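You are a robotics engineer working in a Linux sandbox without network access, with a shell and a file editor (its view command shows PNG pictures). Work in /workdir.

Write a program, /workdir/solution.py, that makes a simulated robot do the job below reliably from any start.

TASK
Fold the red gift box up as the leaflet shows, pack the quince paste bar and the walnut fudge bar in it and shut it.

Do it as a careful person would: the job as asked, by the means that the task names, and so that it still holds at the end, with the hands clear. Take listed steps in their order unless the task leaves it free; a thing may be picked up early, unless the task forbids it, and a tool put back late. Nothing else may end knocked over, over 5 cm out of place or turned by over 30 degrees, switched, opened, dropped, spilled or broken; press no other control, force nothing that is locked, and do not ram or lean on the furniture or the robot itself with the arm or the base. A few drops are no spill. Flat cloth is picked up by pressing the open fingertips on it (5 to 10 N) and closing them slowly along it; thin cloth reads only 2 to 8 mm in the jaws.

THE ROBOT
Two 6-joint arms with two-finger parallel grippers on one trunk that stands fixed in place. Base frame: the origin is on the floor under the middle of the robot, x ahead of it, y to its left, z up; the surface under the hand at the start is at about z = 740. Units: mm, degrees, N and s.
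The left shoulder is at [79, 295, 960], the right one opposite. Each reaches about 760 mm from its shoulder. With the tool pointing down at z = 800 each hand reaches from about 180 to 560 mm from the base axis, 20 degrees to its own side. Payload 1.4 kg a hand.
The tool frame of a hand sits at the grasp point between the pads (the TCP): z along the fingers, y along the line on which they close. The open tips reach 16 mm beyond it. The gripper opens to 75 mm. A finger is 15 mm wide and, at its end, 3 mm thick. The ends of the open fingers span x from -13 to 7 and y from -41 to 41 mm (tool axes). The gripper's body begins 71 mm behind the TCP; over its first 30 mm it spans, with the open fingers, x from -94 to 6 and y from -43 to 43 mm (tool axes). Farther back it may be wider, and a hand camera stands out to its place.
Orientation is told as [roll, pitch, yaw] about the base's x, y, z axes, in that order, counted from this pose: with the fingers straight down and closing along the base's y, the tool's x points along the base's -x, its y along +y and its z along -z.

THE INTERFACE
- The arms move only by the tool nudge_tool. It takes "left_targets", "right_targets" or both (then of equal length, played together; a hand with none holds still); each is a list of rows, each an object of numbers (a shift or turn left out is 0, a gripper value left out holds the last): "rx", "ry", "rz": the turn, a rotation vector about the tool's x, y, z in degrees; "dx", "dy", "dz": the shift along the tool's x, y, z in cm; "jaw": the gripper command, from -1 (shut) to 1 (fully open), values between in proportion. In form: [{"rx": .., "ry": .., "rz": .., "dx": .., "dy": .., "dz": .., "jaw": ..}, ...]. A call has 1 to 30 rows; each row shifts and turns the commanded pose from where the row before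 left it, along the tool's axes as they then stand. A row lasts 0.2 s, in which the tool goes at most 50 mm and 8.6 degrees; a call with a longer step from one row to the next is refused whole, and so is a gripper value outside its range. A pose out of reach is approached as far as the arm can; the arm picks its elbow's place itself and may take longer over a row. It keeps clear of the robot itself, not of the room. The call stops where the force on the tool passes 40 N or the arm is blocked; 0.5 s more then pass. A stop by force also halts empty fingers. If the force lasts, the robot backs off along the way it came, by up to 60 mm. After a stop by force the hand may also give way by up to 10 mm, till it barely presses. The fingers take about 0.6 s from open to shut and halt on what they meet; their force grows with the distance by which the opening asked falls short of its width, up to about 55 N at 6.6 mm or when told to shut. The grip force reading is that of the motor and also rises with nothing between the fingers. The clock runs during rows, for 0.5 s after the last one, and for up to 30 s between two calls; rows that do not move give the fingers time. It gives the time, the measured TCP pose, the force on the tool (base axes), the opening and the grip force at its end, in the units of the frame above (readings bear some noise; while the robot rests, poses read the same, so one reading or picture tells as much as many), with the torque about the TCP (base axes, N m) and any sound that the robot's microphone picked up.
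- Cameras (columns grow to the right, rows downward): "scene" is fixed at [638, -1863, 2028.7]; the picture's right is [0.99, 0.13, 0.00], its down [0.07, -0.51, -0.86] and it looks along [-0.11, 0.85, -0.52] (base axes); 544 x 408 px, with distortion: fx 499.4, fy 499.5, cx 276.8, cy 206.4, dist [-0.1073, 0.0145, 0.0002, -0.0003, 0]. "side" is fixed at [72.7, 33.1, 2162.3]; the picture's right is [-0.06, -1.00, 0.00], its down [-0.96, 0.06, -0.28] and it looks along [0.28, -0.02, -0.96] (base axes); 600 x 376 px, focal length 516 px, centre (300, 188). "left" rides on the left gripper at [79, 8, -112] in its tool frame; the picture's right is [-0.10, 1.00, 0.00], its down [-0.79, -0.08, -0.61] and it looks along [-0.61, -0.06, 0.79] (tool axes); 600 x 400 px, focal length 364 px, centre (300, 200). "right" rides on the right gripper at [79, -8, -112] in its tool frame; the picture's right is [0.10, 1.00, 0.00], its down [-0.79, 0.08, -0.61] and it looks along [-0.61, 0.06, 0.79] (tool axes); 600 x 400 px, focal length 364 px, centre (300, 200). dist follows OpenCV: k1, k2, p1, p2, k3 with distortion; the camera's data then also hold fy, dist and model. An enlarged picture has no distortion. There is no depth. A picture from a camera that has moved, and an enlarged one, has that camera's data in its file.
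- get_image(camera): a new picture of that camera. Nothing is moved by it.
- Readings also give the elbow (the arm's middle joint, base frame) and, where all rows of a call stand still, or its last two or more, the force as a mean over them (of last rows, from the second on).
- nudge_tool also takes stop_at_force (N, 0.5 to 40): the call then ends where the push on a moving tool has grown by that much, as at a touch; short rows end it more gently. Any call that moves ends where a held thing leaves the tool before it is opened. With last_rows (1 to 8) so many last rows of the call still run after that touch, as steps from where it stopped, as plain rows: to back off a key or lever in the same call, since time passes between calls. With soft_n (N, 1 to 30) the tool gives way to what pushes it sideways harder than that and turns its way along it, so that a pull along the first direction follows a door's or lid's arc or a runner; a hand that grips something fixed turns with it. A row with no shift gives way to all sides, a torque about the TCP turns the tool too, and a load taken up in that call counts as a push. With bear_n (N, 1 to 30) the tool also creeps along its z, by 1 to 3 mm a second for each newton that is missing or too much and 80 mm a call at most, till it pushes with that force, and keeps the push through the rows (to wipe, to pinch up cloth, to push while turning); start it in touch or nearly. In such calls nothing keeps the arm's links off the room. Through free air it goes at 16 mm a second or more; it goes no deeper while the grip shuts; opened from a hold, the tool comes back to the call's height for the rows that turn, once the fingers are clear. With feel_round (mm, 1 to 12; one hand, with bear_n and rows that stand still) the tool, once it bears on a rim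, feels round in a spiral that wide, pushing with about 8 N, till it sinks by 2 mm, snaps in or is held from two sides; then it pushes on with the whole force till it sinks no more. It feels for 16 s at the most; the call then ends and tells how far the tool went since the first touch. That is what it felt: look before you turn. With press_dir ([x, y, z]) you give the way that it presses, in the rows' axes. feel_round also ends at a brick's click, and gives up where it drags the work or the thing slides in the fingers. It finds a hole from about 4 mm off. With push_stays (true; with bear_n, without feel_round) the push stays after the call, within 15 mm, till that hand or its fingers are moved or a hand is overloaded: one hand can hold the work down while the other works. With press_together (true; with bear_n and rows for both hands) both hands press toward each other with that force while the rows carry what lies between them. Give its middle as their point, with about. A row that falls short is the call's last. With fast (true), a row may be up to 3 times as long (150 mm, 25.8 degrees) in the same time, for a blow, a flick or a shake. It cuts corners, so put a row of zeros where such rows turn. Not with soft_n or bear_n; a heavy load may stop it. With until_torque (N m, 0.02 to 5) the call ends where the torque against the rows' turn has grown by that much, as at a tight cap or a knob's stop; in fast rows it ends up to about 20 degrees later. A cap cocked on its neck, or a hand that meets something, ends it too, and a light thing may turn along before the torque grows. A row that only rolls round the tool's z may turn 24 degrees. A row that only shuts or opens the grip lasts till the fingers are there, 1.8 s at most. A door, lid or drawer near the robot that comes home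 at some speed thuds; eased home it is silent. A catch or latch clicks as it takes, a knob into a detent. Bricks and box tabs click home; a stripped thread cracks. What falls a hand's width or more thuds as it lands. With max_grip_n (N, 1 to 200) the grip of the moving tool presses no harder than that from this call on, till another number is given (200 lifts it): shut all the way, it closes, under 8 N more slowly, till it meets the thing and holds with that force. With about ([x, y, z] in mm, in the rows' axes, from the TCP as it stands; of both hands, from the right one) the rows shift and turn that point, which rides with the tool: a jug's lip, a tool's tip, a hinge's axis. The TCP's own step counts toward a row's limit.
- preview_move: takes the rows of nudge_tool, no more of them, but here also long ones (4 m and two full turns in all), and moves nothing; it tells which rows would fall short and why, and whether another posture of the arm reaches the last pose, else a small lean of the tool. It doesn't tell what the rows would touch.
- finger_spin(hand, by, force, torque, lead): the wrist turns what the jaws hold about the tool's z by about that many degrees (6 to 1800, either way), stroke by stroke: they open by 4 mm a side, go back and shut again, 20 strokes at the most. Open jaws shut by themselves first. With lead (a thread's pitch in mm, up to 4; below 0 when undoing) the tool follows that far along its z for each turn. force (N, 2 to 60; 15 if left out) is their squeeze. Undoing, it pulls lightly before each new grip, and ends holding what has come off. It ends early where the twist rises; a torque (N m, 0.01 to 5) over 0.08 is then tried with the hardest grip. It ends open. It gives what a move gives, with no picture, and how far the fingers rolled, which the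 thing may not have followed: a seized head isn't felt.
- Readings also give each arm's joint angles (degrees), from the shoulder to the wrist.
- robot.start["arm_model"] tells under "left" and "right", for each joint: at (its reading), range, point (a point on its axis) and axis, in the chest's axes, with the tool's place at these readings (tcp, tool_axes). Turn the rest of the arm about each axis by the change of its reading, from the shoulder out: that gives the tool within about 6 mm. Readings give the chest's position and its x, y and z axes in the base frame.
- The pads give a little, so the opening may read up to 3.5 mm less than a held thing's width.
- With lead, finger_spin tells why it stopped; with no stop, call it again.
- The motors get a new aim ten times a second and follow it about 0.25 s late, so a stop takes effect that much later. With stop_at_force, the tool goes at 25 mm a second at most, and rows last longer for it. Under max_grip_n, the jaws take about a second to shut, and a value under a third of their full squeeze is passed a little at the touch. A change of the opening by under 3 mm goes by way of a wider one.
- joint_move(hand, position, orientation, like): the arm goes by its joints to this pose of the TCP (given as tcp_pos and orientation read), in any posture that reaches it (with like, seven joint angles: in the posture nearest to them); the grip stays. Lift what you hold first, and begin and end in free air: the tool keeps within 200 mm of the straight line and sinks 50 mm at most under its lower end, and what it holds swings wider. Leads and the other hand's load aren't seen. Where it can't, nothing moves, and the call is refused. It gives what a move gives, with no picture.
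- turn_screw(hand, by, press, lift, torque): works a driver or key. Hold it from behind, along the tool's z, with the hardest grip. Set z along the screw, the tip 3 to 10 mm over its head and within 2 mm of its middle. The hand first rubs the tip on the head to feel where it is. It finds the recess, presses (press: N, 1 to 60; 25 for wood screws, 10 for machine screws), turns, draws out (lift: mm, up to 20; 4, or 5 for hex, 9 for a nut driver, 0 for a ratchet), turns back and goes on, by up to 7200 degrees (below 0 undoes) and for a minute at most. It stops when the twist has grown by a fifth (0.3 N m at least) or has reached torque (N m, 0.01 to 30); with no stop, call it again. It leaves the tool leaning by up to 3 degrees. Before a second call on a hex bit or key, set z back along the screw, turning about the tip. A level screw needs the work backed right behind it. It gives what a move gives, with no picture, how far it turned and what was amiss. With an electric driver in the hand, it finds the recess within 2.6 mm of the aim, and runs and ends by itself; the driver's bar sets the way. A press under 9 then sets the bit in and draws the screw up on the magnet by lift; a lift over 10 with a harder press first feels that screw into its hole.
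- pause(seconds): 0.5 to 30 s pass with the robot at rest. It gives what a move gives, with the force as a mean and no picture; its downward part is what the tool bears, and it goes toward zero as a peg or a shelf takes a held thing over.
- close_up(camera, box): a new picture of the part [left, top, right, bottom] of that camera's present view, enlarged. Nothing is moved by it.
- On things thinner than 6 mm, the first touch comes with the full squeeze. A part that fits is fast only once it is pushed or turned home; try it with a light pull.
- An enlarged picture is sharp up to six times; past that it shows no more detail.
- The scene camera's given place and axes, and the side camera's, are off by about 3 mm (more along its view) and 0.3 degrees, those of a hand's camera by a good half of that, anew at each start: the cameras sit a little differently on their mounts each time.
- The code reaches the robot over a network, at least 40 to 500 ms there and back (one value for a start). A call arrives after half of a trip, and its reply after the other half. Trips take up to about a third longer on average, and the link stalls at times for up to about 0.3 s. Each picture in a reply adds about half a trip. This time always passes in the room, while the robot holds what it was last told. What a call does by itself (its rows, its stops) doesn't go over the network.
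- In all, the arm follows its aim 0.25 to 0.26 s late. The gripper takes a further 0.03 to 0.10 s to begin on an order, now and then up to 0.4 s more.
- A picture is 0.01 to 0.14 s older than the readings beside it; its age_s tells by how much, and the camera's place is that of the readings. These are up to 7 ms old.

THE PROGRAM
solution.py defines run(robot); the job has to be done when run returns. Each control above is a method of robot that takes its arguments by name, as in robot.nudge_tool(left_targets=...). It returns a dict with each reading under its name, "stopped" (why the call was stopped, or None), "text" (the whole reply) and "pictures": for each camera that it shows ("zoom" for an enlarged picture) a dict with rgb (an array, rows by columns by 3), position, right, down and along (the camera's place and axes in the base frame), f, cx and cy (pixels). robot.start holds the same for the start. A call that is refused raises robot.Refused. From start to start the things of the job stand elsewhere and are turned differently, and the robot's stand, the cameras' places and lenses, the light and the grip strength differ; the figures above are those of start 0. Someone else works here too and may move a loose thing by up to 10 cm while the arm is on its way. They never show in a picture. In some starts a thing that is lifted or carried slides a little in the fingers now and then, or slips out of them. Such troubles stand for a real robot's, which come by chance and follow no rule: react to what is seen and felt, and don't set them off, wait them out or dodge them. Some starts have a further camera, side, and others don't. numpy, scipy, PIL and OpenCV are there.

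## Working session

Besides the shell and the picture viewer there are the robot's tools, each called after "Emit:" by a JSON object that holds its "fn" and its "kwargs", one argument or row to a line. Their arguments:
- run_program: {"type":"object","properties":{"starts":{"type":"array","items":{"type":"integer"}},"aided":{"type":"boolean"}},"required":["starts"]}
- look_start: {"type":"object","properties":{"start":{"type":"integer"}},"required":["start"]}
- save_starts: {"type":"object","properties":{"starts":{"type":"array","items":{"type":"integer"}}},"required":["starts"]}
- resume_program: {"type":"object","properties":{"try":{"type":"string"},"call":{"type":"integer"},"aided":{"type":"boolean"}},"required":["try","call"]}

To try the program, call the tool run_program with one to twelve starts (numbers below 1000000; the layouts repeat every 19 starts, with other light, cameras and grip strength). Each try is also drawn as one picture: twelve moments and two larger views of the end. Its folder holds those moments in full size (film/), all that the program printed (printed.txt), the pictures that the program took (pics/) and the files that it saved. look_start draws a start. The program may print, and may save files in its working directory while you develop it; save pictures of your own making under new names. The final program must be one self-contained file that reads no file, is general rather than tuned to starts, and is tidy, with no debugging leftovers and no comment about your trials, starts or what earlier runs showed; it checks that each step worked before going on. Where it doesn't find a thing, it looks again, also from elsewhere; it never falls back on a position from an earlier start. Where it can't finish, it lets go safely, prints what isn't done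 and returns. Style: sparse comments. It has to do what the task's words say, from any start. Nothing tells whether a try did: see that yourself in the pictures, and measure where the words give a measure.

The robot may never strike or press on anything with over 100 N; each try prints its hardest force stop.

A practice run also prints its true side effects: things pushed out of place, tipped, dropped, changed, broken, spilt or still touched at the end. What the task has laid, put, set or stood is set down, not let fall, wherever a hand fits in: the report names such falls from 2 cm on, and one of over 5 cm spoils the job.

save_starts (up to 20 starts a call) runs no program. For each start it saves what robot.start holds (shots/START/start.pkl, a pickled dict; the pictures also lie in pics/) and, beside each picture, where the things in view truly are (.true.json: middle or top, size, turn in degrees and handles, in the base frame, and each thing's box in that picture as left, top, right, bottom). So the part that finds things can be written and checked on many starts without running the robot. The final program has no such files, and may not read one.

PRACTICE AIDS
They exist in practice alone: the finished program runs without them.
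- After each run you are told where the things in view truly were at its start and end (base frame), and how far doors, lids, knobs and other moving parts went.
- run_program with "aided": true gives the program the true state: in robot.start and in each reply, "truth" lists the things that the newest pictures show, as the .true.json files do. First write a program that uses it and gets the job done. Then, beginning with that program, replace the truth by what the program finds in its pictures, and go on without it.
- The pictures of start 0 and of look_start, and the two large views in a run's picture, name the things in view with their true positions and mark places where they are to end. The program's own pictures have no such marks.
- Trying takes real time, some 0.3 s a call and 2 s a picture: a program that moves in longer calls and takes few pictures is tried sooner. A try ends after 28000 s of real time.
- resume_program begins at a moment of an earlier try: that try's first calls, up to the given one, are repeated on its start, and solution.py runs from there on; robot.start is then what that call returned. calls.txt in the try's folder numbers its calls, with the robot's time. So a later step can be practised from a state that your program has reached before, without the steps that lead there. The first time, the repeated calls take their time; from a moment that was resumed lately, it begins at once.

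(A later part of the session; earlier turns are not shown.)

```bash
cd /workdir; cat dev/kin.py dev/boxm.py dev/arm.py
```

```text
import re
from contextlib import suppress
from copy import copy
from itertools import product

import numpy as np
import cv2
from scipy.ndimage import map_coordinates
from scipy.optimize import least_squares
from scipy.spatial.transform import Rotation

DOWN = np.diag([-1.0, 1.0, -1.0])
REAL = [0, 1, 3, 4, 5, 6]


def vec(*a):
    return np.array(a, float)


def unit(v):
    v = np.asarray(v, float)
    return v / np.linalg.norm(v)


def expm(w):
    return cv2.Rodrigues(np.asarray(w, float))[0]


def logm(R):
    return Rotation.from_matrix(R).as_rotvec()


def turn(axis, deg):
    return expm(unit(axis) * np.radians(deg))


def from_rpy(rpy):
    return Rotation.from_euler('xyz', rpy, degrees=True).as_matrix() @ DOWN


def to_rpy(R):
    return Rotation.from_matrix(R @ DOWN).as_euler('xyz', degrees=True)


class Chain:
    """Kinematics of one arm in the base frame; joint angles in radians."""

    def __init__(self, model, chest):
        self.q0 = np.radians(np.array(model['at'])[REAL])
        self.lo, self.hi = np.radians(np.array(model['range'])[REAL]).T
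        self.points = np.array(model['point'])[REAL] + chest
        self.axes = [unit(a) for a in np.array(model['axis'])[REAL]]
        self.tcp = np.array(model['tcp']) + chest
        self.tool = Rotation.from_matrix(np.array(model['tool_axes']).T).as_matrix()

    def fk(self, q):
        R, t = np.eye(3), np.zeros(3)
        axes, points = [], []
        for a, c, d in zip(self.axes, self.points, q - self.q0):
            axes.append(R @ a)
            points.append(R @ c + t)
            E = expm(a * d)
            R, t = R @ E, t + R @ (c - E @ c)
        p = R @ self.tcp + t
        axes, points = np.array(axes), np.array(points)
        J = np.hstack([np.cross(axes, p - points), axes]).T
        return p, R @ self.tool, J, points

    def ik(self, p, R, q, clip=True):
        q = np.array(q, float)
        w = vec(1, 1, 1, 200, 200, 200)
        for _ in range(40):
            p1, R1, J, _ = self.fk(q)
            e = np.r_[p - p1, logm(R @ R1.T)] * w
            if np.linalg.norm(e) < 0.01:
                break
            J = J * w[:, None]
            dq = np.linalg.solve(J.T @ J + 25 * np.eye(6), J.T @ e)
            q += dq * min(1, 0.5 / np.abs(dq).max())
            if clip:
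                q = np.clip(q, self.lo, self.hi)
        return q, np.linalg.norm(e)


# The blank, in its own frame: u to the right, v towards the lid, w up from the table.
TABLE = 740.0
CARD = 2.6


def mirrored(half):
    return half + [(-u, v) for u, v in half[::-1]]


def blank_panels():
    """name: (parent, point on the crease, direction of the crease, outline)"""
    ear = [(84.9, 57.2), (131.6, 57.4), (135.3, 61.2), (135.3, 101.5), (110.3, 115.5), (84.9, 117.3)]
    wing = [(76.6, 122.5), (87.6, 124), (99.3, 129.5), (111, 138.8), (122.6, 151.8), (133.6, 167.1),
            (133.6, 198.1), (76.6, 217.9)]
    panels = {
        'base': (None, (0, 0), (1, 0), mirrored([(88.3, -54.1), (88.3, 54.1)])),
        'front': ('base', (0, -54.1), (-1, 0), mirrored(
            [(4, -109), (9.3, -112.8), (11, -119.2), (86, -119.2), (86, -54.1)])),
        'back': ('base', (0, 54.1), (1, 0), mirrored([(86, 54.1), (86, 120)])),
        'lid': ('back', (0, 118.8), (1, 0), mirrored([(77.8, 118.8), (77.8, 225.1)])),
        'tuck': ('lid', (0, 223.9), (1, 0), mirrored(
            [(72.8, 223.9), (72.8, 261), (71.1, 269.6), (66.2, 276.9), (58.9, 281.8), (50.3, 283.5)])),
    }
    for s, n in ((1, 'R'), (-1, 'L')):
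        for name, parent, at, outline in (
                ('fear', 'front', 84.9, [(u, -v) for u, v in ear[::-1]]),
                ('bear', 'back', 84.9, ear),
                ('wing', 'lid', 76.6, wing),
                ('outer', 'base', 88.3, [(88.3, -54.3), (99, -55.5), (154.6, -55.5), (154.6, 55.5), (99, 55.5), (88.3, 54.3)]),
                ('top', 'outer' + n, 153.4, [(153.4, -51.5), (160, -51.5), (160, 51.5), (153.4, 51.5)]),
                ('inner', 'top' + n, 160.0, [(160, -51.5), (223.7, -48.3), (223.7, 48.3), (160, 51.5)])):
            panels[name + n] = (parent, (s * at, 0), (0, -s), [(s * u, v) for u, v in outline[::s]])
    return panels


PANELS = blank_panels()


def panel_poses(folds):
    """Turn and shift of each panel from the flat blank, for fold angles in degrees."""
    poses = {}
    for name, (parent, at, axis, _) in PANELS.items():
        R, t = poses[parent] if parent else (np.eye(3), np.zeros(3))
        angle = folds.get(name, 0)
        if angle:
            c, E = vec(*at, CARD / 2), turn((*axis, 0), angle)
            R, t = R @ E, t + R @ (c - E @ c)
        poses[name] = R, t
    return poses


def edge_samples(outline, step=4.0):
    points, along = [], []
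    for a, b in zip(outline, outline[1:] + outline[:1]):
        a, b = vec(*a, 0), vec(*b, 0)
        n = int(round(np.linalg.norm(b - a) / step))
        for i in range(n):
            points.append(a + (b - a) * (i + 0.5) / n)
            along.append(unit(b - a))
    return np.array(points), np.array(along)


EDGES = {name: edge_samples(p[3]) for name, p in PANELS.items()}
CORNERS = {name: np.array([(u, v, w) for u, v in p[3] for w in (0, CARD)]) for name, p in PANELS.items()}


PLAY = np.radians([0.2, 0.0, 0.0, 0.12, 0.18, 0.18])
LAG = vec(0.1, 0.1, 0.1, 0.6, 0.6, 0.6)
STIFF = vec(80, 80, 80, 40, 10, 10) * 1000
TIP = vec(0, 0, 16)
UP = vec(0, 0, 1)
MIDDLE = vec(400, 0, TABLE)
HAND = np.array([(x, y, -82, 12) for x in (-83, -44, -5) for y in (-32, 0, 32)]
                + [(-44.5, 0, z, 31) for z in (-105, -135, -170)]
                + [(79, 0, -112, 20), (40, 0, -118, 9), (5, 0, -124, 9)], float)


class Failed(Exception):
    pass


class Step:
    """A pose of a hand, told by a working point on it (`tip`, tool axes), and the force to exert there."""

    def __init__(self, at, R, push=(0, 0, 0), jaw=None, tip=TIP, speed=None):
        self.at, self.R, self.push, self.jaw, self.tip, self.speed = at, R, vec(*push), jaw, vec(*tip), speed
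        self.p = at - R @ self.tip

    def but(self, shift=(0, 0, 0), **changes):
        same = dict(at=self.at + shift, R=self.R, push=self.push, jaw=self.jaw, tip=self.tip, speed=self.speed)
        return Step(**{**same, **changes})


def hand(camera, pitch=0.0, roll=0.0):
    """Fingers down with the camera at that azimuth; the body then leans to the tool's y (roll) and x (pitch)."""
    return turn((0, 0, 1), camera - 180) @ DOWN @ turn((1, 0, 0), roll) @ turn((0, 1, 0), -pitch)


class Frame:
    """Axes that lie in the box's plane. They may be mirrored, so that one routine serves both sides."""

    def __init__(self, box, first=(1, 0), second=(0, 1), origin=(0, 0)):
        self.R, self.t = box.R @ np.c_[(*first, 0), (*second, 0), UP], box.at(*origin)
        self.flip = vec(1, round(np.linalg.det(self.R)), 1)

    def moved(self, origin, axis=(0, 0, 1), angle=0.0):
        new = copy(self)
        new.R, new.t = self.R @ turn(axis, angle), self.at(*origin)
        return new

    def at(self, *xyz):
        return self.R @ vec(*xyz) + self.t

    def local(self, p):
        return (p - self.t) @ self.R

    def __call__(self, at, R, push=(0, 0, 0), jaw=None, tip=TIP, speed=None):
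        return Step(self.at(*at), self.R @ R * self.flip, self.R @ vec(*push), jaw, self.flip * tip, speed)

    def under(self, x, radius, angle, R, inward=0.0, normal=0.0, **more):
        """A step on the outside of a panel that is raised by `angle` about the first axis."""
        c, s = np.cos(np.radians(angle)), np.sin(np.radians(angle))
        out, n = vec(0, -c, s), vec(0, s, c)
        return self(vec(x, 0, CARD / 2) + radius * out - CARD / 2 * n, R, normal * n - inward * out, **more)


class Arm:
    """One arm: its calibration, and the command that leads it through the joints' friction."""

    def __init__(self, name, start):
        self.name, self.sign = name, 1 if name == 'left' else -1
        self.chain = Chain(start['arm_model'][name], vec(*start['chest position']))
        self.cal = np.zeros(18)
        self.band = np.radians([0.25, 1.15, 1.1, 1.2, 0.9, 0.8])
        self.jaw = 1.0
        self.read(start)
        self.sent = p, R = self.chain.fk(self.q)[:2]
        self.rest_at(self.q)
        view = View(start['pictures'][name])
        self.mount = R.T @ (view.p - p), R.T @ view.R

    def rest_at(self, q):
        self.aim, self.want, self.side, self.trim = q, q, np.zeros(6), np.zeros(6)
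        self.push, self.tip = np.zeros(3), TIP

    def read(self, reply):
        n = self.name
        q = np.radians(np.array(reply[n + '_joint angles'])[REAL])
        self.q = self.chain.ik(vec(*reply[n + '_tcp_pos']), from_rpy(reply[n + '_orientation']), q, False)[0]
        self.force = vec(*reply[n + '_wrist_force'])
        self.width = reply[n + '_width']

    def true(self, q, side=0.0, cal=None):
        cal = self.cal if cal is None else cal
        p, R = self.chain.fk(q + np.radians(cal[:6]) - PLAY * side)[:2]
        E = expm(np.radians(cal[9:12]))
        return E @ (p - MIDDLE) + MIDDLE + cal[6:9], E @ R

    def pose(self):
        return self.true(self.q, self.side)

    def point(self):
        p, R = self.pose()
        return p + R @ self.tip

    def step(self):
        """Where the arm is meant to be now."""
        p, R = self.true(self.aim)
        return Step(p + R @ self.tip, R, self.push, self.jaw, self.tip)

    def jacobian(self):
        _, R, J, _ = self.chain.fk(self.aim)
        return np.vstack([J[:3] + np.cross(J[3:].T, R @ self.tip).T, J[3:]])

    def camera(self, q, side=0.0, cal=None):
        cal = self.cal if cal is None else cal
        p, R = self.true(q, side, cal)
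        return p + R @ (self.mount[0] + cal[12:15]), R @ self.mount[1] @ expm(np.radians(cal[15:]))

    def parked(self):
        return Step(vec(330, 320 * self.sign, 980), hand(180, 25))

    def peer(self, at, distance, azimuth, pitch):
        """The pose from which the camera sees `at` between the open fingers."""
        R = hand(azimuth, pitch)
        ray = R @ self.mount[1] @ unit((0, -0.16, 1))
        return Step(at - distance * ray - R @ self.mount[0], R, jaw=1, tip=(0, 0, 0))

    def eye_on(self, at, distance):
        """The same with a straight wrist, from the side of the shoulder."""
        x, y, _ = self.chain.points[0] - at
        return self.peer(at, distance, np.degrees(np.arctan2(y, x)), np.clip((self.distance(at) - 400) / 9, -8, 30))

    def joints(self, p, R, near):
        E, off = expm(np.radians(self.cal[9:12])), np.radians(self.cal[:6])
        q = self.chain.ik(E.T @ (p - MIDDLE - self.cal[6:9]) + MIDDLE, E.T @ R, near + off, False)
        return q[0] - off, q[1]

    def solve(self, p, R):
        """Joints for a true pose, elbow up, whatever the present posture."""
        q = self.joints(p, R, np.radians([25, 30, 95, 45, 90, 0]))[0]
        q[5] = (q[5] + np.pi) % (2 * np.pi) - np.pi
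        return self.joints(p, R, q)

    def distance(self, p):
        return np.linalg.norm((p - self.chain.points[0])[:2])

    def easy(self, p):
        """The orientation with a straight wrist at p, leaning outward only as far as the reach demands."""
        x, y, _ = self.chain.points[0] - p
        return hand(np.degrees(np.arctan2(y, x)), np.clip((self.distance(p) - 450) * 0.27, 0, 35))

    def balls(self, q):
        """Spheres (x, y, z, radius) round the hand without its fingertips, its camera and the forearm."""
        p, R = self.true(q)
        points = self.chain.fk(q)[3]
        points = points + (p + R @ vec(-44.5, 0, -131) - points[5])
        out = [np.c_[p + HAND[:, :3] @ R.T, HAND[:, 3]], np.r_[points[4], 42], np.r_[points[3], 42]]
        out += [np.r_[points[3] + (points[2] - points[3]) * s, 40] for s in (0.2, 0.4, 0.6, 0.8, 1)]
        return np.vstack(out)

    def room(self, q):
        return np.degrees(np.minimum(q - self.chain.lo, self.chain.hi - q).min())

    def fits(self, q, margin=0):
        """Whether these joints keep within their limits, the elbow bent and the arm off the table and the robot's platform."""
        x, _, z, radius = self.balls(q).T
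        to_trunk = np.hypot(np.maximum(x - 180, 0), np.maximum(np.abs(z - 865) - 40, 0))
        return self.room(q) >= 0 and q[2] > 0.45 and (z - radius).min() >= TABLE and (to_trunk - radius).min() >= margin

    def reach(self, step, near=None):
        """Joints for a step. Where they don't fit, the hand leans a little to or from the shoulder."""
        axis = np.cross(step.at - self.chain.points[0], UP)
        for lean in sorted(range(-8, 15, 2), key=abs):
            R = turn(axis, lean) @ step.R
            p = step.at - R @ step.tip
            q, miss = self.solve(p, R) if near is None else self.joints(p, R, near)
            if miss < 1 and self.fits(q):
                if lean: lean_note(self, step, lean)
                return q
        raise Failed('the %s hand cannot reach %s' % (self.name, step.at.round()) + dbg(self, q, miss))

    def comfort(self, steps):
        """The least room, in degrees, that the joints keep to their limits at these steps."""
        return min(self.room(q) - 10 * miss - 90 * (not self.fits(q)) for step in steps for q, miss in [self.solve(step.p, step.R)])

    def command(self, q):
        """The next command, which takes the joints to q and bends their springs for the wanted push."""
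        lead, self.aim = LAG * (q - self.aim), q
        want = q + self.trim
        self.side, self.want = np.clip(self.side + (want - self.want) / np.radians(0.25), -1, 1), want
        bend = self.jacobian()[:3].T @ self.push / STIFF
        qc = np.clip(want + bend + (self.band + PLAY) * self.side + lead, self.chain.lo + 0.01, self.chain.hi - 0.01)
        return *self.chain.fk(qc)[:2], self.jaw

    def row(self, p, R, jaw):
        p0, R0 = self.sent
        d, w = R0.T @ (p - p0), logm(R0.T @ R)
        k = min(1, 48 / max(np.linalg.norm(d), 1e-9), 0.147 / max(np.linalg.norm(w), 1e-9))
        self.sent = p0 + R0 @ d * k, R0 @ expm(w * k)
        values = np.r_[d * k / 10, np.degrees(w * k), jaw]
        return dict(zip(('dx', 'dy', 'dz', 'rx', 'ry', 'rz', 'jaw'), map(float, values)))


class Rig:
    def __init__(self, robot):
        self.robot = robot
        self.left, self.right = Arm('left', robot.start), Arm('right', robot.start)
        self.arms = self.left, self.right
        self.last, self.heard = robot.start, ''

    def take(self, reply):
        self.last = reply
        for arm in self.arms:
            arm.read(reply)
        return reply

    def jump(self, arm, p, R):
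        q = arm.joints(p, R, arm.q)[0]
        p, R = arm.chain.fk(q)[:2]
        self.take(self.robot.joint_move(hand=arm.name, position=p.tolist(), orientation=to_rpy(R).tolist()))
        arm.sent = p, R
        arm.rest_at(q)

    def play(self, commands, **options):
        """Sends the commands. Card that gives way in the jaws stops a call, which is then taken up again."""
        while count := min(30, len(next(iter(commands.values())))):
            rows = {arm.name + '_targets': [arm.row(*c) for c in track[:count]] for arm, track in commands.items()}
            reply = self.take(self.robot.nudge_tool(**rows, **options))
            self.heard += ' '.join(re.findall('heard:.*', reply['text']))
            why = reply['stopped'] or ''
            if 'left the tool' in why:
                done = int(re.search(r'row (\d+)', why)[1])
                left = len(next(iter(commands.values()))) - done
                commands = {arm: (commands[arm][done - 1:] if arm in commands else [(*arm.sent, arm.jaw)] * (left + 1))
                            for arm in self.arms}
                commands = {arm: track[:1] + track for arm, track in commands.items()}
                for arm in self.arms:
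                    arm.sent = arm.chain.fk(arm.q)[:2]
            elif why or 'out of reach' in reply['text']:
                self.stand()
                raise Failed(why or re.search('.*out of reach.*', reply['text'])[0])
            else:
                commands = {arm: track[count:] for arm, track in commands.items()}

    def stand(self):
        for arm in self.arms:
            arm.sent = arm.chain.fk(arm.q)[:2]
            arm.rest_at(arm.q)

    def move(self, paths, speed=120.0, rest=1, trimmed=False, **options):
        """Leads each arm through its list of steps; the lists are played together."""
        now, tracks = {arm: (arm.step(), arm.aim) for arm in paths}, {arm: [] for arm in paths}
        for goals in zip(*paths.values()):
            n, legs = 1, []
            for arm, goal in zip(paths, goals):
                here, pace = now[arm][0], goal.speed or speed
                start, twist = here.p + here.R @ goal.tip, logm(here.R.T @ goal.R)
                goal = goal.but(jaw=here.jaw) if goal.jaw is None else goal
                legs.append((arm, here, goal, start, twist))
                n = max(n, np.linalg.norm(goal.at - start) / (0.2 * pace), np.linalg.norm(goal.push - here.push) / 5,
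                        np.degrees(np.linalg.norm(twist)) / min(6.5, 0.15 * pace), 1.5 * abs(goal.jaw - here.jaw))
            n = int(np.ceil(n - 0.05))
            for arm, here, goal, start, twist in legs:
                q = now[arm][1]
                for s in np.arange(1, n + 1) / n:
                    q = arm.reach(Step(start + (goal.at - start) * s, here.R @ expm(twist * s), tip=goal.tip), q)
                    jaw = here.jaw + (goal.jaw - here.jaw) * (s - 1 / n)
                    tracks[arm].append((q, here.push + (goal.push - here.push) * s, jaw, goal.tip))
                now[arm] = goal, q
        rows = {arm: [] for arm in paths}
        for arm, track in tracks.items():
            last, q = now[arm]
            for q, arm.push, arm.jaw, arm.tip in track + [(q, last.push, last.jaw, last.tip)] * rest:
                arm.trim = arm.trim * (1 if trimmed else 0.7)
                rows[arm].append(arm.command(q))
        self.play(rows, **options)

    def settle(self, arms, within=1.0, tries=2, loose=None, gain=0.9):
        """Trims the commands until the working points are where they are meant to be, except along `loose`."""
        for _ in range(tries):
            rows = {}
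            for arm in arms:
                goal = arm.step()
                e, w = goal.at - arm.point(), logm(goal.R @ arm.pose()[1].T)
                if loose is not None:
                    e = e - loose * (e @ loose)
                if np.linalg.norm(e) > within or np.linalg.norm(w) > 0.025 * within:
                    arm.trim = arm.trim + gain * np.linalg.solve(arm.jacobian(), np.r_[e, w])
                    rows[arm] = [arm.command(arm.aim) for _ in range(2)]
            if not rows:
                break
            self.play(rows)

    def swing(self, goals, speed=250.0, rest=1):
        """Takes the arms through free air to these steps, straight in the joints' space."""
        ends = {arm: arm.reach(goal) for arm, goal in goals.items()}
        n = 1
        for arm, q in ends.items():
            poses = [arm.true(arm.aim + (q - arm.aim) * s) for s in np.linspace(0, 1, 11)]
            for a, b in zip(poses, poses[1:]):
                n = max(n, 10 * np.linalg.norm(b[0] - a[0]) / (0.18 * speed), 10 * np.degrees(np.linalg.norm(logm(a[1].T @ b[1]))) / 7.5)
            arm.push, arm.trim, arm.tip = np.zeros(3), np.zeros(6), goals[arm].tip
            if goals[arm].jaw is not None:
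                arm.jaw = goals[arm].jaw
        steps = np.linspace(0, 1, int(np.ceil(n)) + 1)[1:].tolist() + [1] * rest
        self.play({arm: [arm.command(q0 + (q - q0) * s) for q0 in [arm.aim] for s in steps] for arm, q in ends.items()})

    def pause(self, seconds):
        self.take(self.robot.pause(seconds=seconds))

    def look(self, arm):
        view = View(self.robot.get_image(camera=arm.name)['pictures'][arm.name])
        R = view.R @ arm.mount[1].T
        view.arm, view.side = arm, arm.side.copy()
        view.q = arm.chain.ik(view.p - R @ arm.mount[0], R, arm.q, False)[0]
        view.p, view.R = arm.camera(view.q, view.side)
        return view


CAL_SPREAD = vec(3, 3, 3, 4, 3, 3, 12, 12, 12, 1, 1, 1, 1.7, 1.7, 1.7, 0.2, 0.2, 0.2)


def sight(view, box):
    """The camera's pose in the flat blank's frame, from the blank's outline; None if it isn't seen well."""
    box, shifts, close = fit_box([view], box, dict(x=40, y=40, yaw=10), (25, 5), (40, 30, 20, 12, 8, 5, 3, 3))
    if sum(close.values()) >= 110:
        return box.local(view.p + shifts[0, :3]), box.R.T @ expm(np.radians(shifts[0, 3:])) @ view.R


def calibrate(sights, box, spread=(30, 30, 3)):
    """Fits both arms' errors and the blank's place to the sights. Returns the blank and each sight's miss."""
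    arms = list(dict.fromkeys(view.arm for view, _ in sights))

    def unpack(x):
        return (box.but(**{n: box[n] + d * s for n, d, s in zip(('x', 'y', 'yaw'), x, spread)}),
                dict(zip(arms, x[3:].reshape(-1, 18) * CAL_SPREAD)))

    def errors(x):
        model, cals = unpack(x)
        out = []
        for view, (p, R) in sights:
            p1, R1 = view.arm.camera(view.q, view.side, cals[view.arm])
            p2, R2 = model.at(*p), model.R @ R
            out.append(np.r_[p1 - p2 + (R1 - R2)[:, 2] * 160, np.degrees(logm(R1 @ R2.T)) * 4])
        return np.r_[np.ravel(out), 0.7 * x]

    fit = least_squares(errors, np.zeros(3 + 18 * len(arms)))
    box, cals = unpack(fit.x)
    for arm in arms:
        arm.cal = cals[arm]
    return box, np.linalg.norm(fit.fun[:6 * len(sights)].reshape(-1, 6), axis=1)


SURVEY = [(65, 90, 35, 380), (15, 75, -70, 290), (50, 112, 70, 290), (55, 66, -60, 290), (15, 103, 0, 270), (52, 66, 45, 290)]


def survey_joints(arm, at, wrist, distance):
    """Joints with the given wrist angles that put `at` in the middle of the picture, the hand well off the table."""
    def miss(q):
        p, R = arm.camera(np.r_[q, np.radians(wrist)])
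        return p + R[:, 2] * distance - at
    for distance in range(distance, 520, 15):
        q = np.r_[least_squares(miss, np.radians([25, 20, 100])).x, np.radians(wrist)]
        if arm.true(q)[0][2] > TABLE + 85 and arm.fits(q, 25):
            return q
```

```bash
cd /workdir; cat dev/job.py dev/plan.py
```

```text
PAD = vec(7, -37.5, 16.5)
TOE = vec(7, 3, 16.5)
END = vec(7, 0, 16.5)
BARS = 'quince paste bar', 'walnut fudge bar'


def opening(width):
    return width / 37.5 - 1


def cos_sin(angle):
    return np.cos(np.radians(angle)), np.sin(np.radians(angle))


def letter(side):
    return 'R' if side > 0 else 'L'


class Job:
    def __init__(self, robot):
        self.rig = Rig(robot)
        self.arms = self.rig.arms
        self.box, self.bars, self.pinned = None, {}, 0
        self.overbend, self.presses = dict(back=149, front=144), 3

    def work(self):
        self.survey()
        self.mark('cal')
        self.make_room()
        self.mark('room')
        self.walls()

    def walls(self):
        self.achieve('the blank is not in place', lambda: remaining(self.box, self.first_place) < 45, self.place_blank, 5)
        self.mark('S')
        self.achieve('the back wall is not up', lambda: self.box['back'] > 81, self.raise_back)
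        self.mark('back')
        self.achieve('the front wall is not up', lambda: self.box['front'] > 81, self.raise_front)
        self.mark('walls')
        self.achieve('the box is not turned', lambda: remaining(self.box, self.second_place) < 35, self.turn_box)
        self.mark('A')
        self.tray()

    def tray(self):
        for side in (1, -1):
            self.achieve('an ear is not in', lambda: not self.open_ears(side), lambda: self.fold_ears(side))
            self.mark('ears' + letter(side))
        for side in (-1, 1):
            self.achieve('a side wall is not locked', lambda: side in self.locked, lambda: self.fold_side(side), 4)
            self.mark('roll' + letter(side))
        self.fill()

    def fill(self):
        self.unpin()
        self.see()
        for level, name in enumerate(BARS):
            self.achieve('the %s is not packed' % name, lambda: self.packed(name), lambda: self.pack(name, level), 4)
        self.mark('packed')
        self.close()

    def close(self):
        for side in (-1, 1):
            self.achieve('a wing is not bent', lambda: self.box['wing' + letter(side)] > 84, lambda: self.fold_wing(side))
            self.mark('wing' + letter(side))
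        self.achieve('the tuck is not bent', lambda: self.box['tuck'] > 45, self.bend_tuck)
        self.mark('tuck')
        self.achieve('the lid is not shut', lambda: self.box['back'] + self.box['lid'] > 174, self.shut, 4)

    def achieve(self, trouble, done, act, tries=3):
        """Repeats an action, which ends by looking at its result, until that result is right."""
        for _ in range(tries):
            if done():
                return
            try:
                act()
            except Failed as why:
                print('Starting over:', why)
                self.retreat()
                self.see()
        if not done():
            raise Failed(trouble)

    def retreat(self):
        """Lets go and draws both hands back and up."""
        self.pinned = 0
        for arm in self.arms:
            here = arm.step().but(push=(0, 0, 0), jaw=min(1, opening(arm.width + 16)) if arm.width > 1.5 else -1)
            out = here.but(-70 * here.R[:, 2])
            for step in here, out, out.but(max(0, TABLE + 200 - out.at[2]) * UP):
                with suppress(Failed):
                    self.rig.move({arm: [step]}, 100, max_grip_n=200)

    def eyes(self):
        """Takes the free hands to where they see the box, and takes their pictures."""
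        if self.pinned:
            arm = self.side_frame(self.pinned)[1]
            goals = {arm: arm.peer(self.box.at(self.pinned * 50, 0, 45), 350, 112 * arm.sign, 15)}
        else:
            at = self.box.at(0, 20, 70) if self.box['back'] > 60 else self.box.at(0, 50)
            goals = {arm: arm.peer(at, 450, 120 * arm.sign, 20) for arm in self.arms}
        self.rig.swing(goals, rest=2)
        return [self.rig.look(arm) for arm in goals]

    def hold(self, arm, step, force=18):
        """Presses the closed fingers on the card."""
        self.rig.move({arm: [step.but(12 * UP, jaw=-1), step.but(speed=35), step.but(-3 * UP, push=-force * UP)]}, 100)

    def unhold(self, arm, height):
        step = arm.step().but(push=(0, 0, 0))
        self.rig.move({arm: [step.but(4 * UP), step.but(-step.R[:, 2] * height, speed=160)]})

    # Making room

    def set_places(self):
        """The table is known only where the blank lay; the two working places keep within that."""
        reach = RIM @ self.box.R[0] + self.box['x']
        self.near, self.far = reach.min() + 35, reach.max() + 15
        self.side = 1 if self.box.R[1, 1] > 0 else -1
        self.first_place = Box(np.clip(425, self.near + 60, self.far - 235), -30 * self.side, -90 + 80 * self.side)
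        self.second_place = Box(max(430, self.near + 50), 0, -90)
        self.locked = set()

    def swept(self):
        """Points of the table that the blank and the fingers will pass over."""
        places = [self.box]
        while len(places) < 4 and remaining(places[-1], self.first_place) > 45:
            places.append(plan_slide(self.arms, places[-1], self.first_place, self.near, self.far)[1] or self.first_place)
        places.append(self.first_place)
        rim = [RIM @ b.R.T + b.t for a, z in zip(places, places[1:]) for s in np.linspace(0, 1, 9) for b in [slid(a, z, s)]]
        turning = [b.at(u, v) for s in np.linspace(0, 1, 9) for b in [slid(self.first_place, self.second_place, s)]
                   for u in range(-225, 226, 25) for v in (-55, 55)]
        hands = [self.first_place.at(u, v) for u in (-40, 0, 40) for v in range(-240, 341, 20)]
        hands += [self.second_place.at(u, v) for u in range(-320, 321, 20) for v in (-30, 0, 30)]
        return np.vstack(rim + [turning, hands])[:, :2]

    def make_room(self):
        self.set_places()
        swept = self.swept()
        for name in BARS:
            def room(bar):
                local = (swept - bar.t[:2]) @ bar.R[:2, :2]
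                return np.linalg.norm(np.maximum(np.abs(local) - (45, 26), 0), axis=1).min()

            def aside():
                bar = self.bars[name]
                arm = self.arms[bar['y'] < 0]
                spots = [Box(x, arm.sign * y, arm.sign * np.degrees(np.arctan2(y - 300, x - 60)))
                         for x in range(int(max(self.near + 50, 330)), 520, 30) for y in range(380, 481, 20)]
                spots = [spot for spot in spots if all(np.linalg.norm(spot.t - self.bars[n].t) > 130 for n in BARS if n != name)]
                self.shift_bar(arm, name, max(spots, key=lambda spot: min(room(spot), 50) - 0.05 * np.linalg.norm(spot.t - bar.t)))
            self.achieve('the %s is in the way' % name, lambda: room(self.bars[name]) > 22, aside)

    def place_blank(self):
        pair, end = plan_slide(self.arms, self.box, self.first_place, self.near, self.far)
        if pair is None:
            raise Failed('the blank cannot be reached')
        box, paths = self.box, {}
        for arm, nook, other in zip(self.arms, pair, pair[::-1]):
            inward = unit(vec(*other, 0) - vec(*nook, 0))

            def peg(box, gap, w, push=(0, 0, 0), squeeze=0.0, **more):
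                p = box.at(*(vec(*nook, w) - inward * gap))
                return Step(p, arm.easy(p), push + squeeze * box.R @ inward, jaw=-1, **more)
            way = [slid(box, end, s) for s in np.linspace(0, 1, 2 + int(remaining(box, end) / 40))]
            moves = [b.at(*nook) - a.at(*nook) for a, b in zip(way, way[1:])]
            drag = [3 * move / (np.linalg.norm(move) + 3) for move in moves]
            paths[arm] = ([peg(box, 3, 70)],
                          [peg(box, 3, 14), peg(box, 3, -2, -1.5 * UP, speed=30), peg(box, -5, -2, -1.5 * UP, 4, speed=20)],
                          [peg(b, -5, -2, push - UP, 3) for b, push in zip(way, drag[:1] + drag)] + [peg(end, -5, -2, -UP, 3)],
                          [peg(end, 0, 0, speed=20), peg(end, 3, 10, speed=30), peg(end, 10, 80)])
        self.rig.swing({arm: paths[arm][0][0] for arm in self.arms})
        for stage, speed in ((1, 120), (2, 60), (3, 150)):
            self.rig.move({arm: paths[arm][stage] for arm in self.arms}, speed)
            self.note('slide', *self.arms)
        self.box = end
        self.see()

    # The front and the back wall

    def wall_frames(self):
        return (Frame(self.box, (self.side, 0), (0, s), (0, v)) for s, v in ((1, 0), (1, -54.1), (-1, 54.1)))

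    def covered(self, arm):
        """Whether card lies over the tip of the finger that works."""
        view, (p, R) = self.rig.look(arm), arm.pose()
        spots = [arm.tip + (-x, 2 * np.sign(arm.tip[1]), -z) for x in (0, 3) for z in (5, 7, 9)]
        self.keep('covered', [view], spots)
        return np.median(view.sample(view.red, view.project(p + spots @ R.T))) > 0.4 or DRY

    def catch_edge(self, arm, F, x, radius, pitch):
        """Gets a finger under the far edge of a row of flat panels.

        The first stroke drags the edge up by friction, which leaves a gap that the second one finds."""
        def at(inward, height, roll, push=(0, 0, 0), speed=None):
            return F((x, inward - radius, height), hand(180, pitch, -roll), push, 1, PAD, speed)

        def engage(roll):
            self.rig.move({arm: [at(-10, 14, roll), at(-10, -2, roll, (0, 0, -2), 25), at(2, -3, roll, (0, 5, -2), 20), at(3, -3, roll, (0, 7.5, -2))]},
                          80, rest=2)
            self.rig.move({arm: [at(3, -2, roll + 2, (0, 7.5, -0.5))]}, rest=0)
            self.note('engaged', arm)
        for _ in range(4):
            engage(10)
            self.rig.move({arm: [at(3, 9, 20, (0, 7.5, 0.5), 20), at(6, 28, 20, (0, 7.5, 0)), at(14, 48, 20, (0, 7, 0))]}, 50)
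            self.note('scoop up', arm)
            self.rig.move({arm: [at(4, 28, 14, (0, 3, 0), 60), at(-10, 26, 12, speed=40)]}, 100)
            self.note('scoop', arm)
            engage(12)
            self.rig.move({arm: [at(3, 4, 26, (0, 7, 0.5)), at(3, 9, 36, (0, 7, 1.5)), at(6, 20, 46, (0, 4, 1), 50), at(26, 35, 54, speed=60)]}, 30)
            self.note('under', arm)
            if self.covered(arm):
                return
            self.rig.move({arm: [at(-12, 30, 12)]}, 100)
        raise Failed('an edge of the blank could not be lifted')

    def push_wall(self, name, arm, holder, F, pitch, way):
        """Bends a wall far over with the closed fingers and keeps it there till the crease has set."""
        def bend(radius, angle, roll, normal=0, inward=0):
            return F.under(-20, radius, angle, hand(180, pitch, -roll), inward, normal, jaw=-1, tip=TOE)

        def reached():
            _, y, z = F.local(arm.point())
            return np.degrees(np.arctan2(z - CARD / 2, -y)) - 3
        if self.box[name] > 60:
            self.overbend[name] += max(3, 1.3 * (86 - self.box[name]))
        self.rig.move({arm: [bend(*point) for point in way] + [bend(54, 100, 45, 6), bend(55, 120, 44, 6.5), bend(55, 138, 44, 7, 1)]}, 70)
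        self.note('pushed %d' % reached(), arm)
        held, force = holder.step(), 7
        target = (self.overbend[name] + np.clip(reached(), 132, 142) + 10) / 2
        while force < 24 and reached() < target - 2:
            force += 2.5
            self.rig.move({arm: [bend(55, 148, 44, force, force / 6)], holder: [held.but(push=-10 * UP)]}, 30)
            self.note('pushed %d' % reached(), arm)
        self.rig.move({arm: [arm.step().but(push=arm.push * (1 - 3 / force))]})
        self.rig.pause(5)
        self.note('held %d' % reached(), arm)
        self.rig.move({arm: [bend(55, 138, 44, 5, 1)], holder: [held]}, 40)
        self.rig.move({arm: [bend(54, 120, 44, 3), bend(54, 100, 45, 1), bend(54, 76, 45).but(speed=20), bend(120, 45, 40)]}, 60)

    def raise_back(self):
        lid_arm, front_arm = self.arms[::self.side]
        base, _, back = self.wall_frames()
        whole = Frame(self.box, (self.side, 0), (0, -1), (0, -54.1))
        on_front, on_base = (base((-30, v, CARD), hand(180, 5, roll), jaw=-1, tip=TOE) for v, roll in ((-72, -35), (-15, -54)))
        pitch = max((5, 15, 25), key=lambda p: lid_arm.comfort(
            [back.under(-30, r, a, hand(180, p, -roll)) for r, a, roll in ((240, 0, 8), (255, 35, 48), (213, 95, 15))]) - 0.3 * p)

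        def curl(radius, angle, roll, inward=0, normal=0, jaw=1, pitch=pitch, F=back):
            return F.under(-30, radius, angle, hand(180, pitch, -roll), inward, normal, jaw=jaw, tip=(7, -18.75 * (jaw + 1), 16.5))
        beside = curl(120, 13, 63, pitch=10, jaw=-1)
        if self.box['back'] > 30:
            self.rig.swing({front_arm: on_base.but(70 * UP), lid_arm: curl(270, 15, 52, jaw=-1)})
            self.hold(front_arm, on_base, 20)
            self.rig.move({lid_arm: [beside]}, 150)
        else:
            self.rig.swing({front_arm: on_front.but(70 * UP), lid_arm: back((-30, -240, 60), hand(180, pitch, -8), jaw=1, tip=PAD)})
            self.hold(front_arm, on_front, 20)
            self.note('hold', front_arm)
            self.catch_edge(lid_arm, back, -30, 229.4, pitch)
            # With the front wall held down, lifting all the rest breaks that wall's crease in.
            self.rig.move({lid_arm: [curl(207, 15, 54, 1), curl(318, 26, 52, 0, 1, F=whole), curl(316, 48, 48, 0, 1.5, F=whole)]}, 110, rest=15)
            self.note('whole', lid_arm)
            self.rig.move({lid_arm: [curl(316, 30, 52, F=whole), curl(210, 22, 52)]}, 150)
            self.rig.move({front_arm: [on_front.but(2 * UP), on_front.but(12 * UP, speed=15), on_front.but(35 * UP), on_base.but(35 * UP)]}, 100)
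            self.expect(front=14)
            self.hold(front_arm, on_base, 20)
            self.note('hold', front_arm)
            self.rig.move({lid_arm: [curl(210, 35, 52, 0, 1), curl(212, 50, 48, 0, 1.5), curl(213, 65, 38, 0, 2), curl(213, 80, 25, 0, 2),
                                     curl(213, 100, 12, 0, 2)]}, rest=8)
            self.note('curl top', lid_arm)
            self.rig.move({lid_arm: [curl(213, 80, 25), curl(213, 65, 37), curl(213, 50, 45), curl(218, 36, 48), curl(260, 30, 48),
                                     curl(240, 15, 52, jaw=-1), beside]}, 150)
            self.expect(back=42)
            self.note('curl off', lid_arm)
        self.push_wall('back', lid_arm, front_arm, back, 10, [(54, 28, 65), (53, 50, 62, 1), (53, 75, 52, 4)])
        self.expect(back=86, lid=-4, bearL=-10, bearR=-10)
        self.unhold(front_arm, 110)
        self.note('back off', lid_arm)
        self.rig.move({lid_arm: [back((-70, -110, 230), hand(180, 20, -25))]}, 200)
        self.see('back', 'front', 'lid', 'bearL', 'bearR')

    def raise_front(self):
        lid_arm, front_arm = self.arms[::self.side]
        base, front, _ = self.wall_frames()
        press, upright = (base((-35, 25, CARD), hand(180, 28, roll), jaw=-1, tip=END) for roll in (-12, 3))
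        self.rig.swing({front_arm: front.under(-20, 130, 20, hand(180, 5, -45), jaw=-1, tip=TOE),
                        lid_arm: base((-100, 10, 260), hand(180, 40, 0), jaw=-1)})
        self.rig.move({lid_arm: [press.but(-100 * press.R[:, 2])]}, 200)
        self.hold(lid_arm, press, 18)
        self.rig.move({lid_arm: [lid_arm.step().but(R=upright.R)]})
        self.note('hold', lid_arm)
        self.push_wall('front', front_arm, lid_arm, front, 5, [(85, 4, 52), (54, 5, 52), (52, 25, 50, 2), (52, 48, 48, 5), (53, 75, 47, 6)])
        self.expect(front=86, back=78, fearL=-10, fearR=-10)
        self.rig.move({lid_arm: [lid_arm.step().but(R=press.R)]})
        self.unhold(lid_arm, 230)
        self.note('front off', front_arm)
        self.see('back', 'front', 'lid', 'fearL', 'fearR')

    def turn_box(self):
        """Takes the box by its front wall and turns the lid away from the robot."""
        (arm, other), box, goal = self.arms[::self.side], self.box, self.second_place

        def grip(box, height=48, **more):
            return Frame(box, (self.side, 0))((-45, -57, height), hand(180, 15, 0), **more)
        self.rig.swing({arm: grip(box, 200, jaw=0.5).but(box.R @ vec(-40 * self.side, -15, 0)), other: other.parked()})
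        self.rig.move({arm: [grip(box, 110), grip(box, speed=80), grip(box, jaw=-1)]}, 200, rest=3)
        self.note('gripped', arm)
        if not 1 < arm.width < 6:
            raise Failed('the front wall is not in the fingers')
        self.rig.move({arm: [grip(slid(box, goal, s), 50) for s in np.linspace(0, 1, 7)] + [grip(goal)]}, 100)
        self.box = slid(box, goal, 1)
        self.note('turned', arm)
        self.rig.move({arm: [grip(goal, jaw=0.3), grip(goal, 130)]}, 150)
        self.see('back', 'front', 'lid')


# Nooks of the blank's outline in pairs; a fingertip in each cages the blank.
NOOKS = [((145, -65), (-145, 65)), ((145, -65), (-113, 127)), ((145, -65), (-87, 226)), ((113, 127), (-113, 127))]
RIM = np.vstack([EDGES[name][0][::3] for name in PANELS])


def wrapped(angle):
    return (angle + 180) % 360 - 180


def apart(a, b):
    return (np.linalg.norm(a[:, None, :3] - b[None, :, :3], axis=2) - a[:, None, 3] - b[None, :, 3]).min()


def slid(box, goal, s):
    return box.but(x=box['x'] + (goal['x'] - box['x']) * s, y=box['y'] + (goal['y'] - box['y']) * s,
                   yaw=box['yaw'] + wrapped(goal['yaw'] - box['yaw']) * s)


def remaining(box, goal):
    return np.linalg.norm(box.t - goal.t) + 3 * abs(wrapped(box['yaw'] - goal['yaw']))


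def plan_slide(arms, box, goal, near, far):
    """The nooks for the two arms, and the place nearest to the goal that they can bring the blank to."""
    pairs = [[(s * u, v) for u, v in pair[::k]] for pair in NOOKS for s in (1, -1) for k in (1, -1)]
    turn_by = wrapped(goal['yaw'] - box['yaw'])
    ends = [Box(goal['x'] + dx, goal['y'] + dy, box['yaw'] + turn_by * s)
            for s in (1, 0.85, 0.7, 0.55, 0.4, 0.2, 0) for dx in (0, -30, 30) for dy in (0, -40, 40, -80, 80)]
    for end in sorted(ends, key=lambda end: remaining(end, goal)):
        way = [slid(box, end, s) for s in np.linspace(0, 1, 7)]
        if max((RIM @ b.R[0]).max() + b['x'] for b in way) > far:
            continue
        options = []
        for pair in pairs:
            spots = np.array([[b.at(*nook) for nook in pair] for b in way])
            reach = max(arm.distance(p) for row in spots for arm, p in zip(arms, row))
            if spots[..., 0].min() > max(near, 265) and reach < 565 and (spots[:, 0, 1] - spots[:, 1, 1]).min() > 60:
                options.append((max(reach, 470) - 0.2 * np.linalg.norm(spots[0, 0] - spots[0, 1]), pair, spots))
        for _, pair, spots in sorted(options, key=lambda option: option[0]):
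            if all(apart(*(arm.balls(arm.solve(step.p, step.R)[0]) for arm, p in zip(arms, row)
                           for step in [Step(p, arm.easy(p))])) > 20 for row in spots[::2]):
                return pair, end
    return None, None
```

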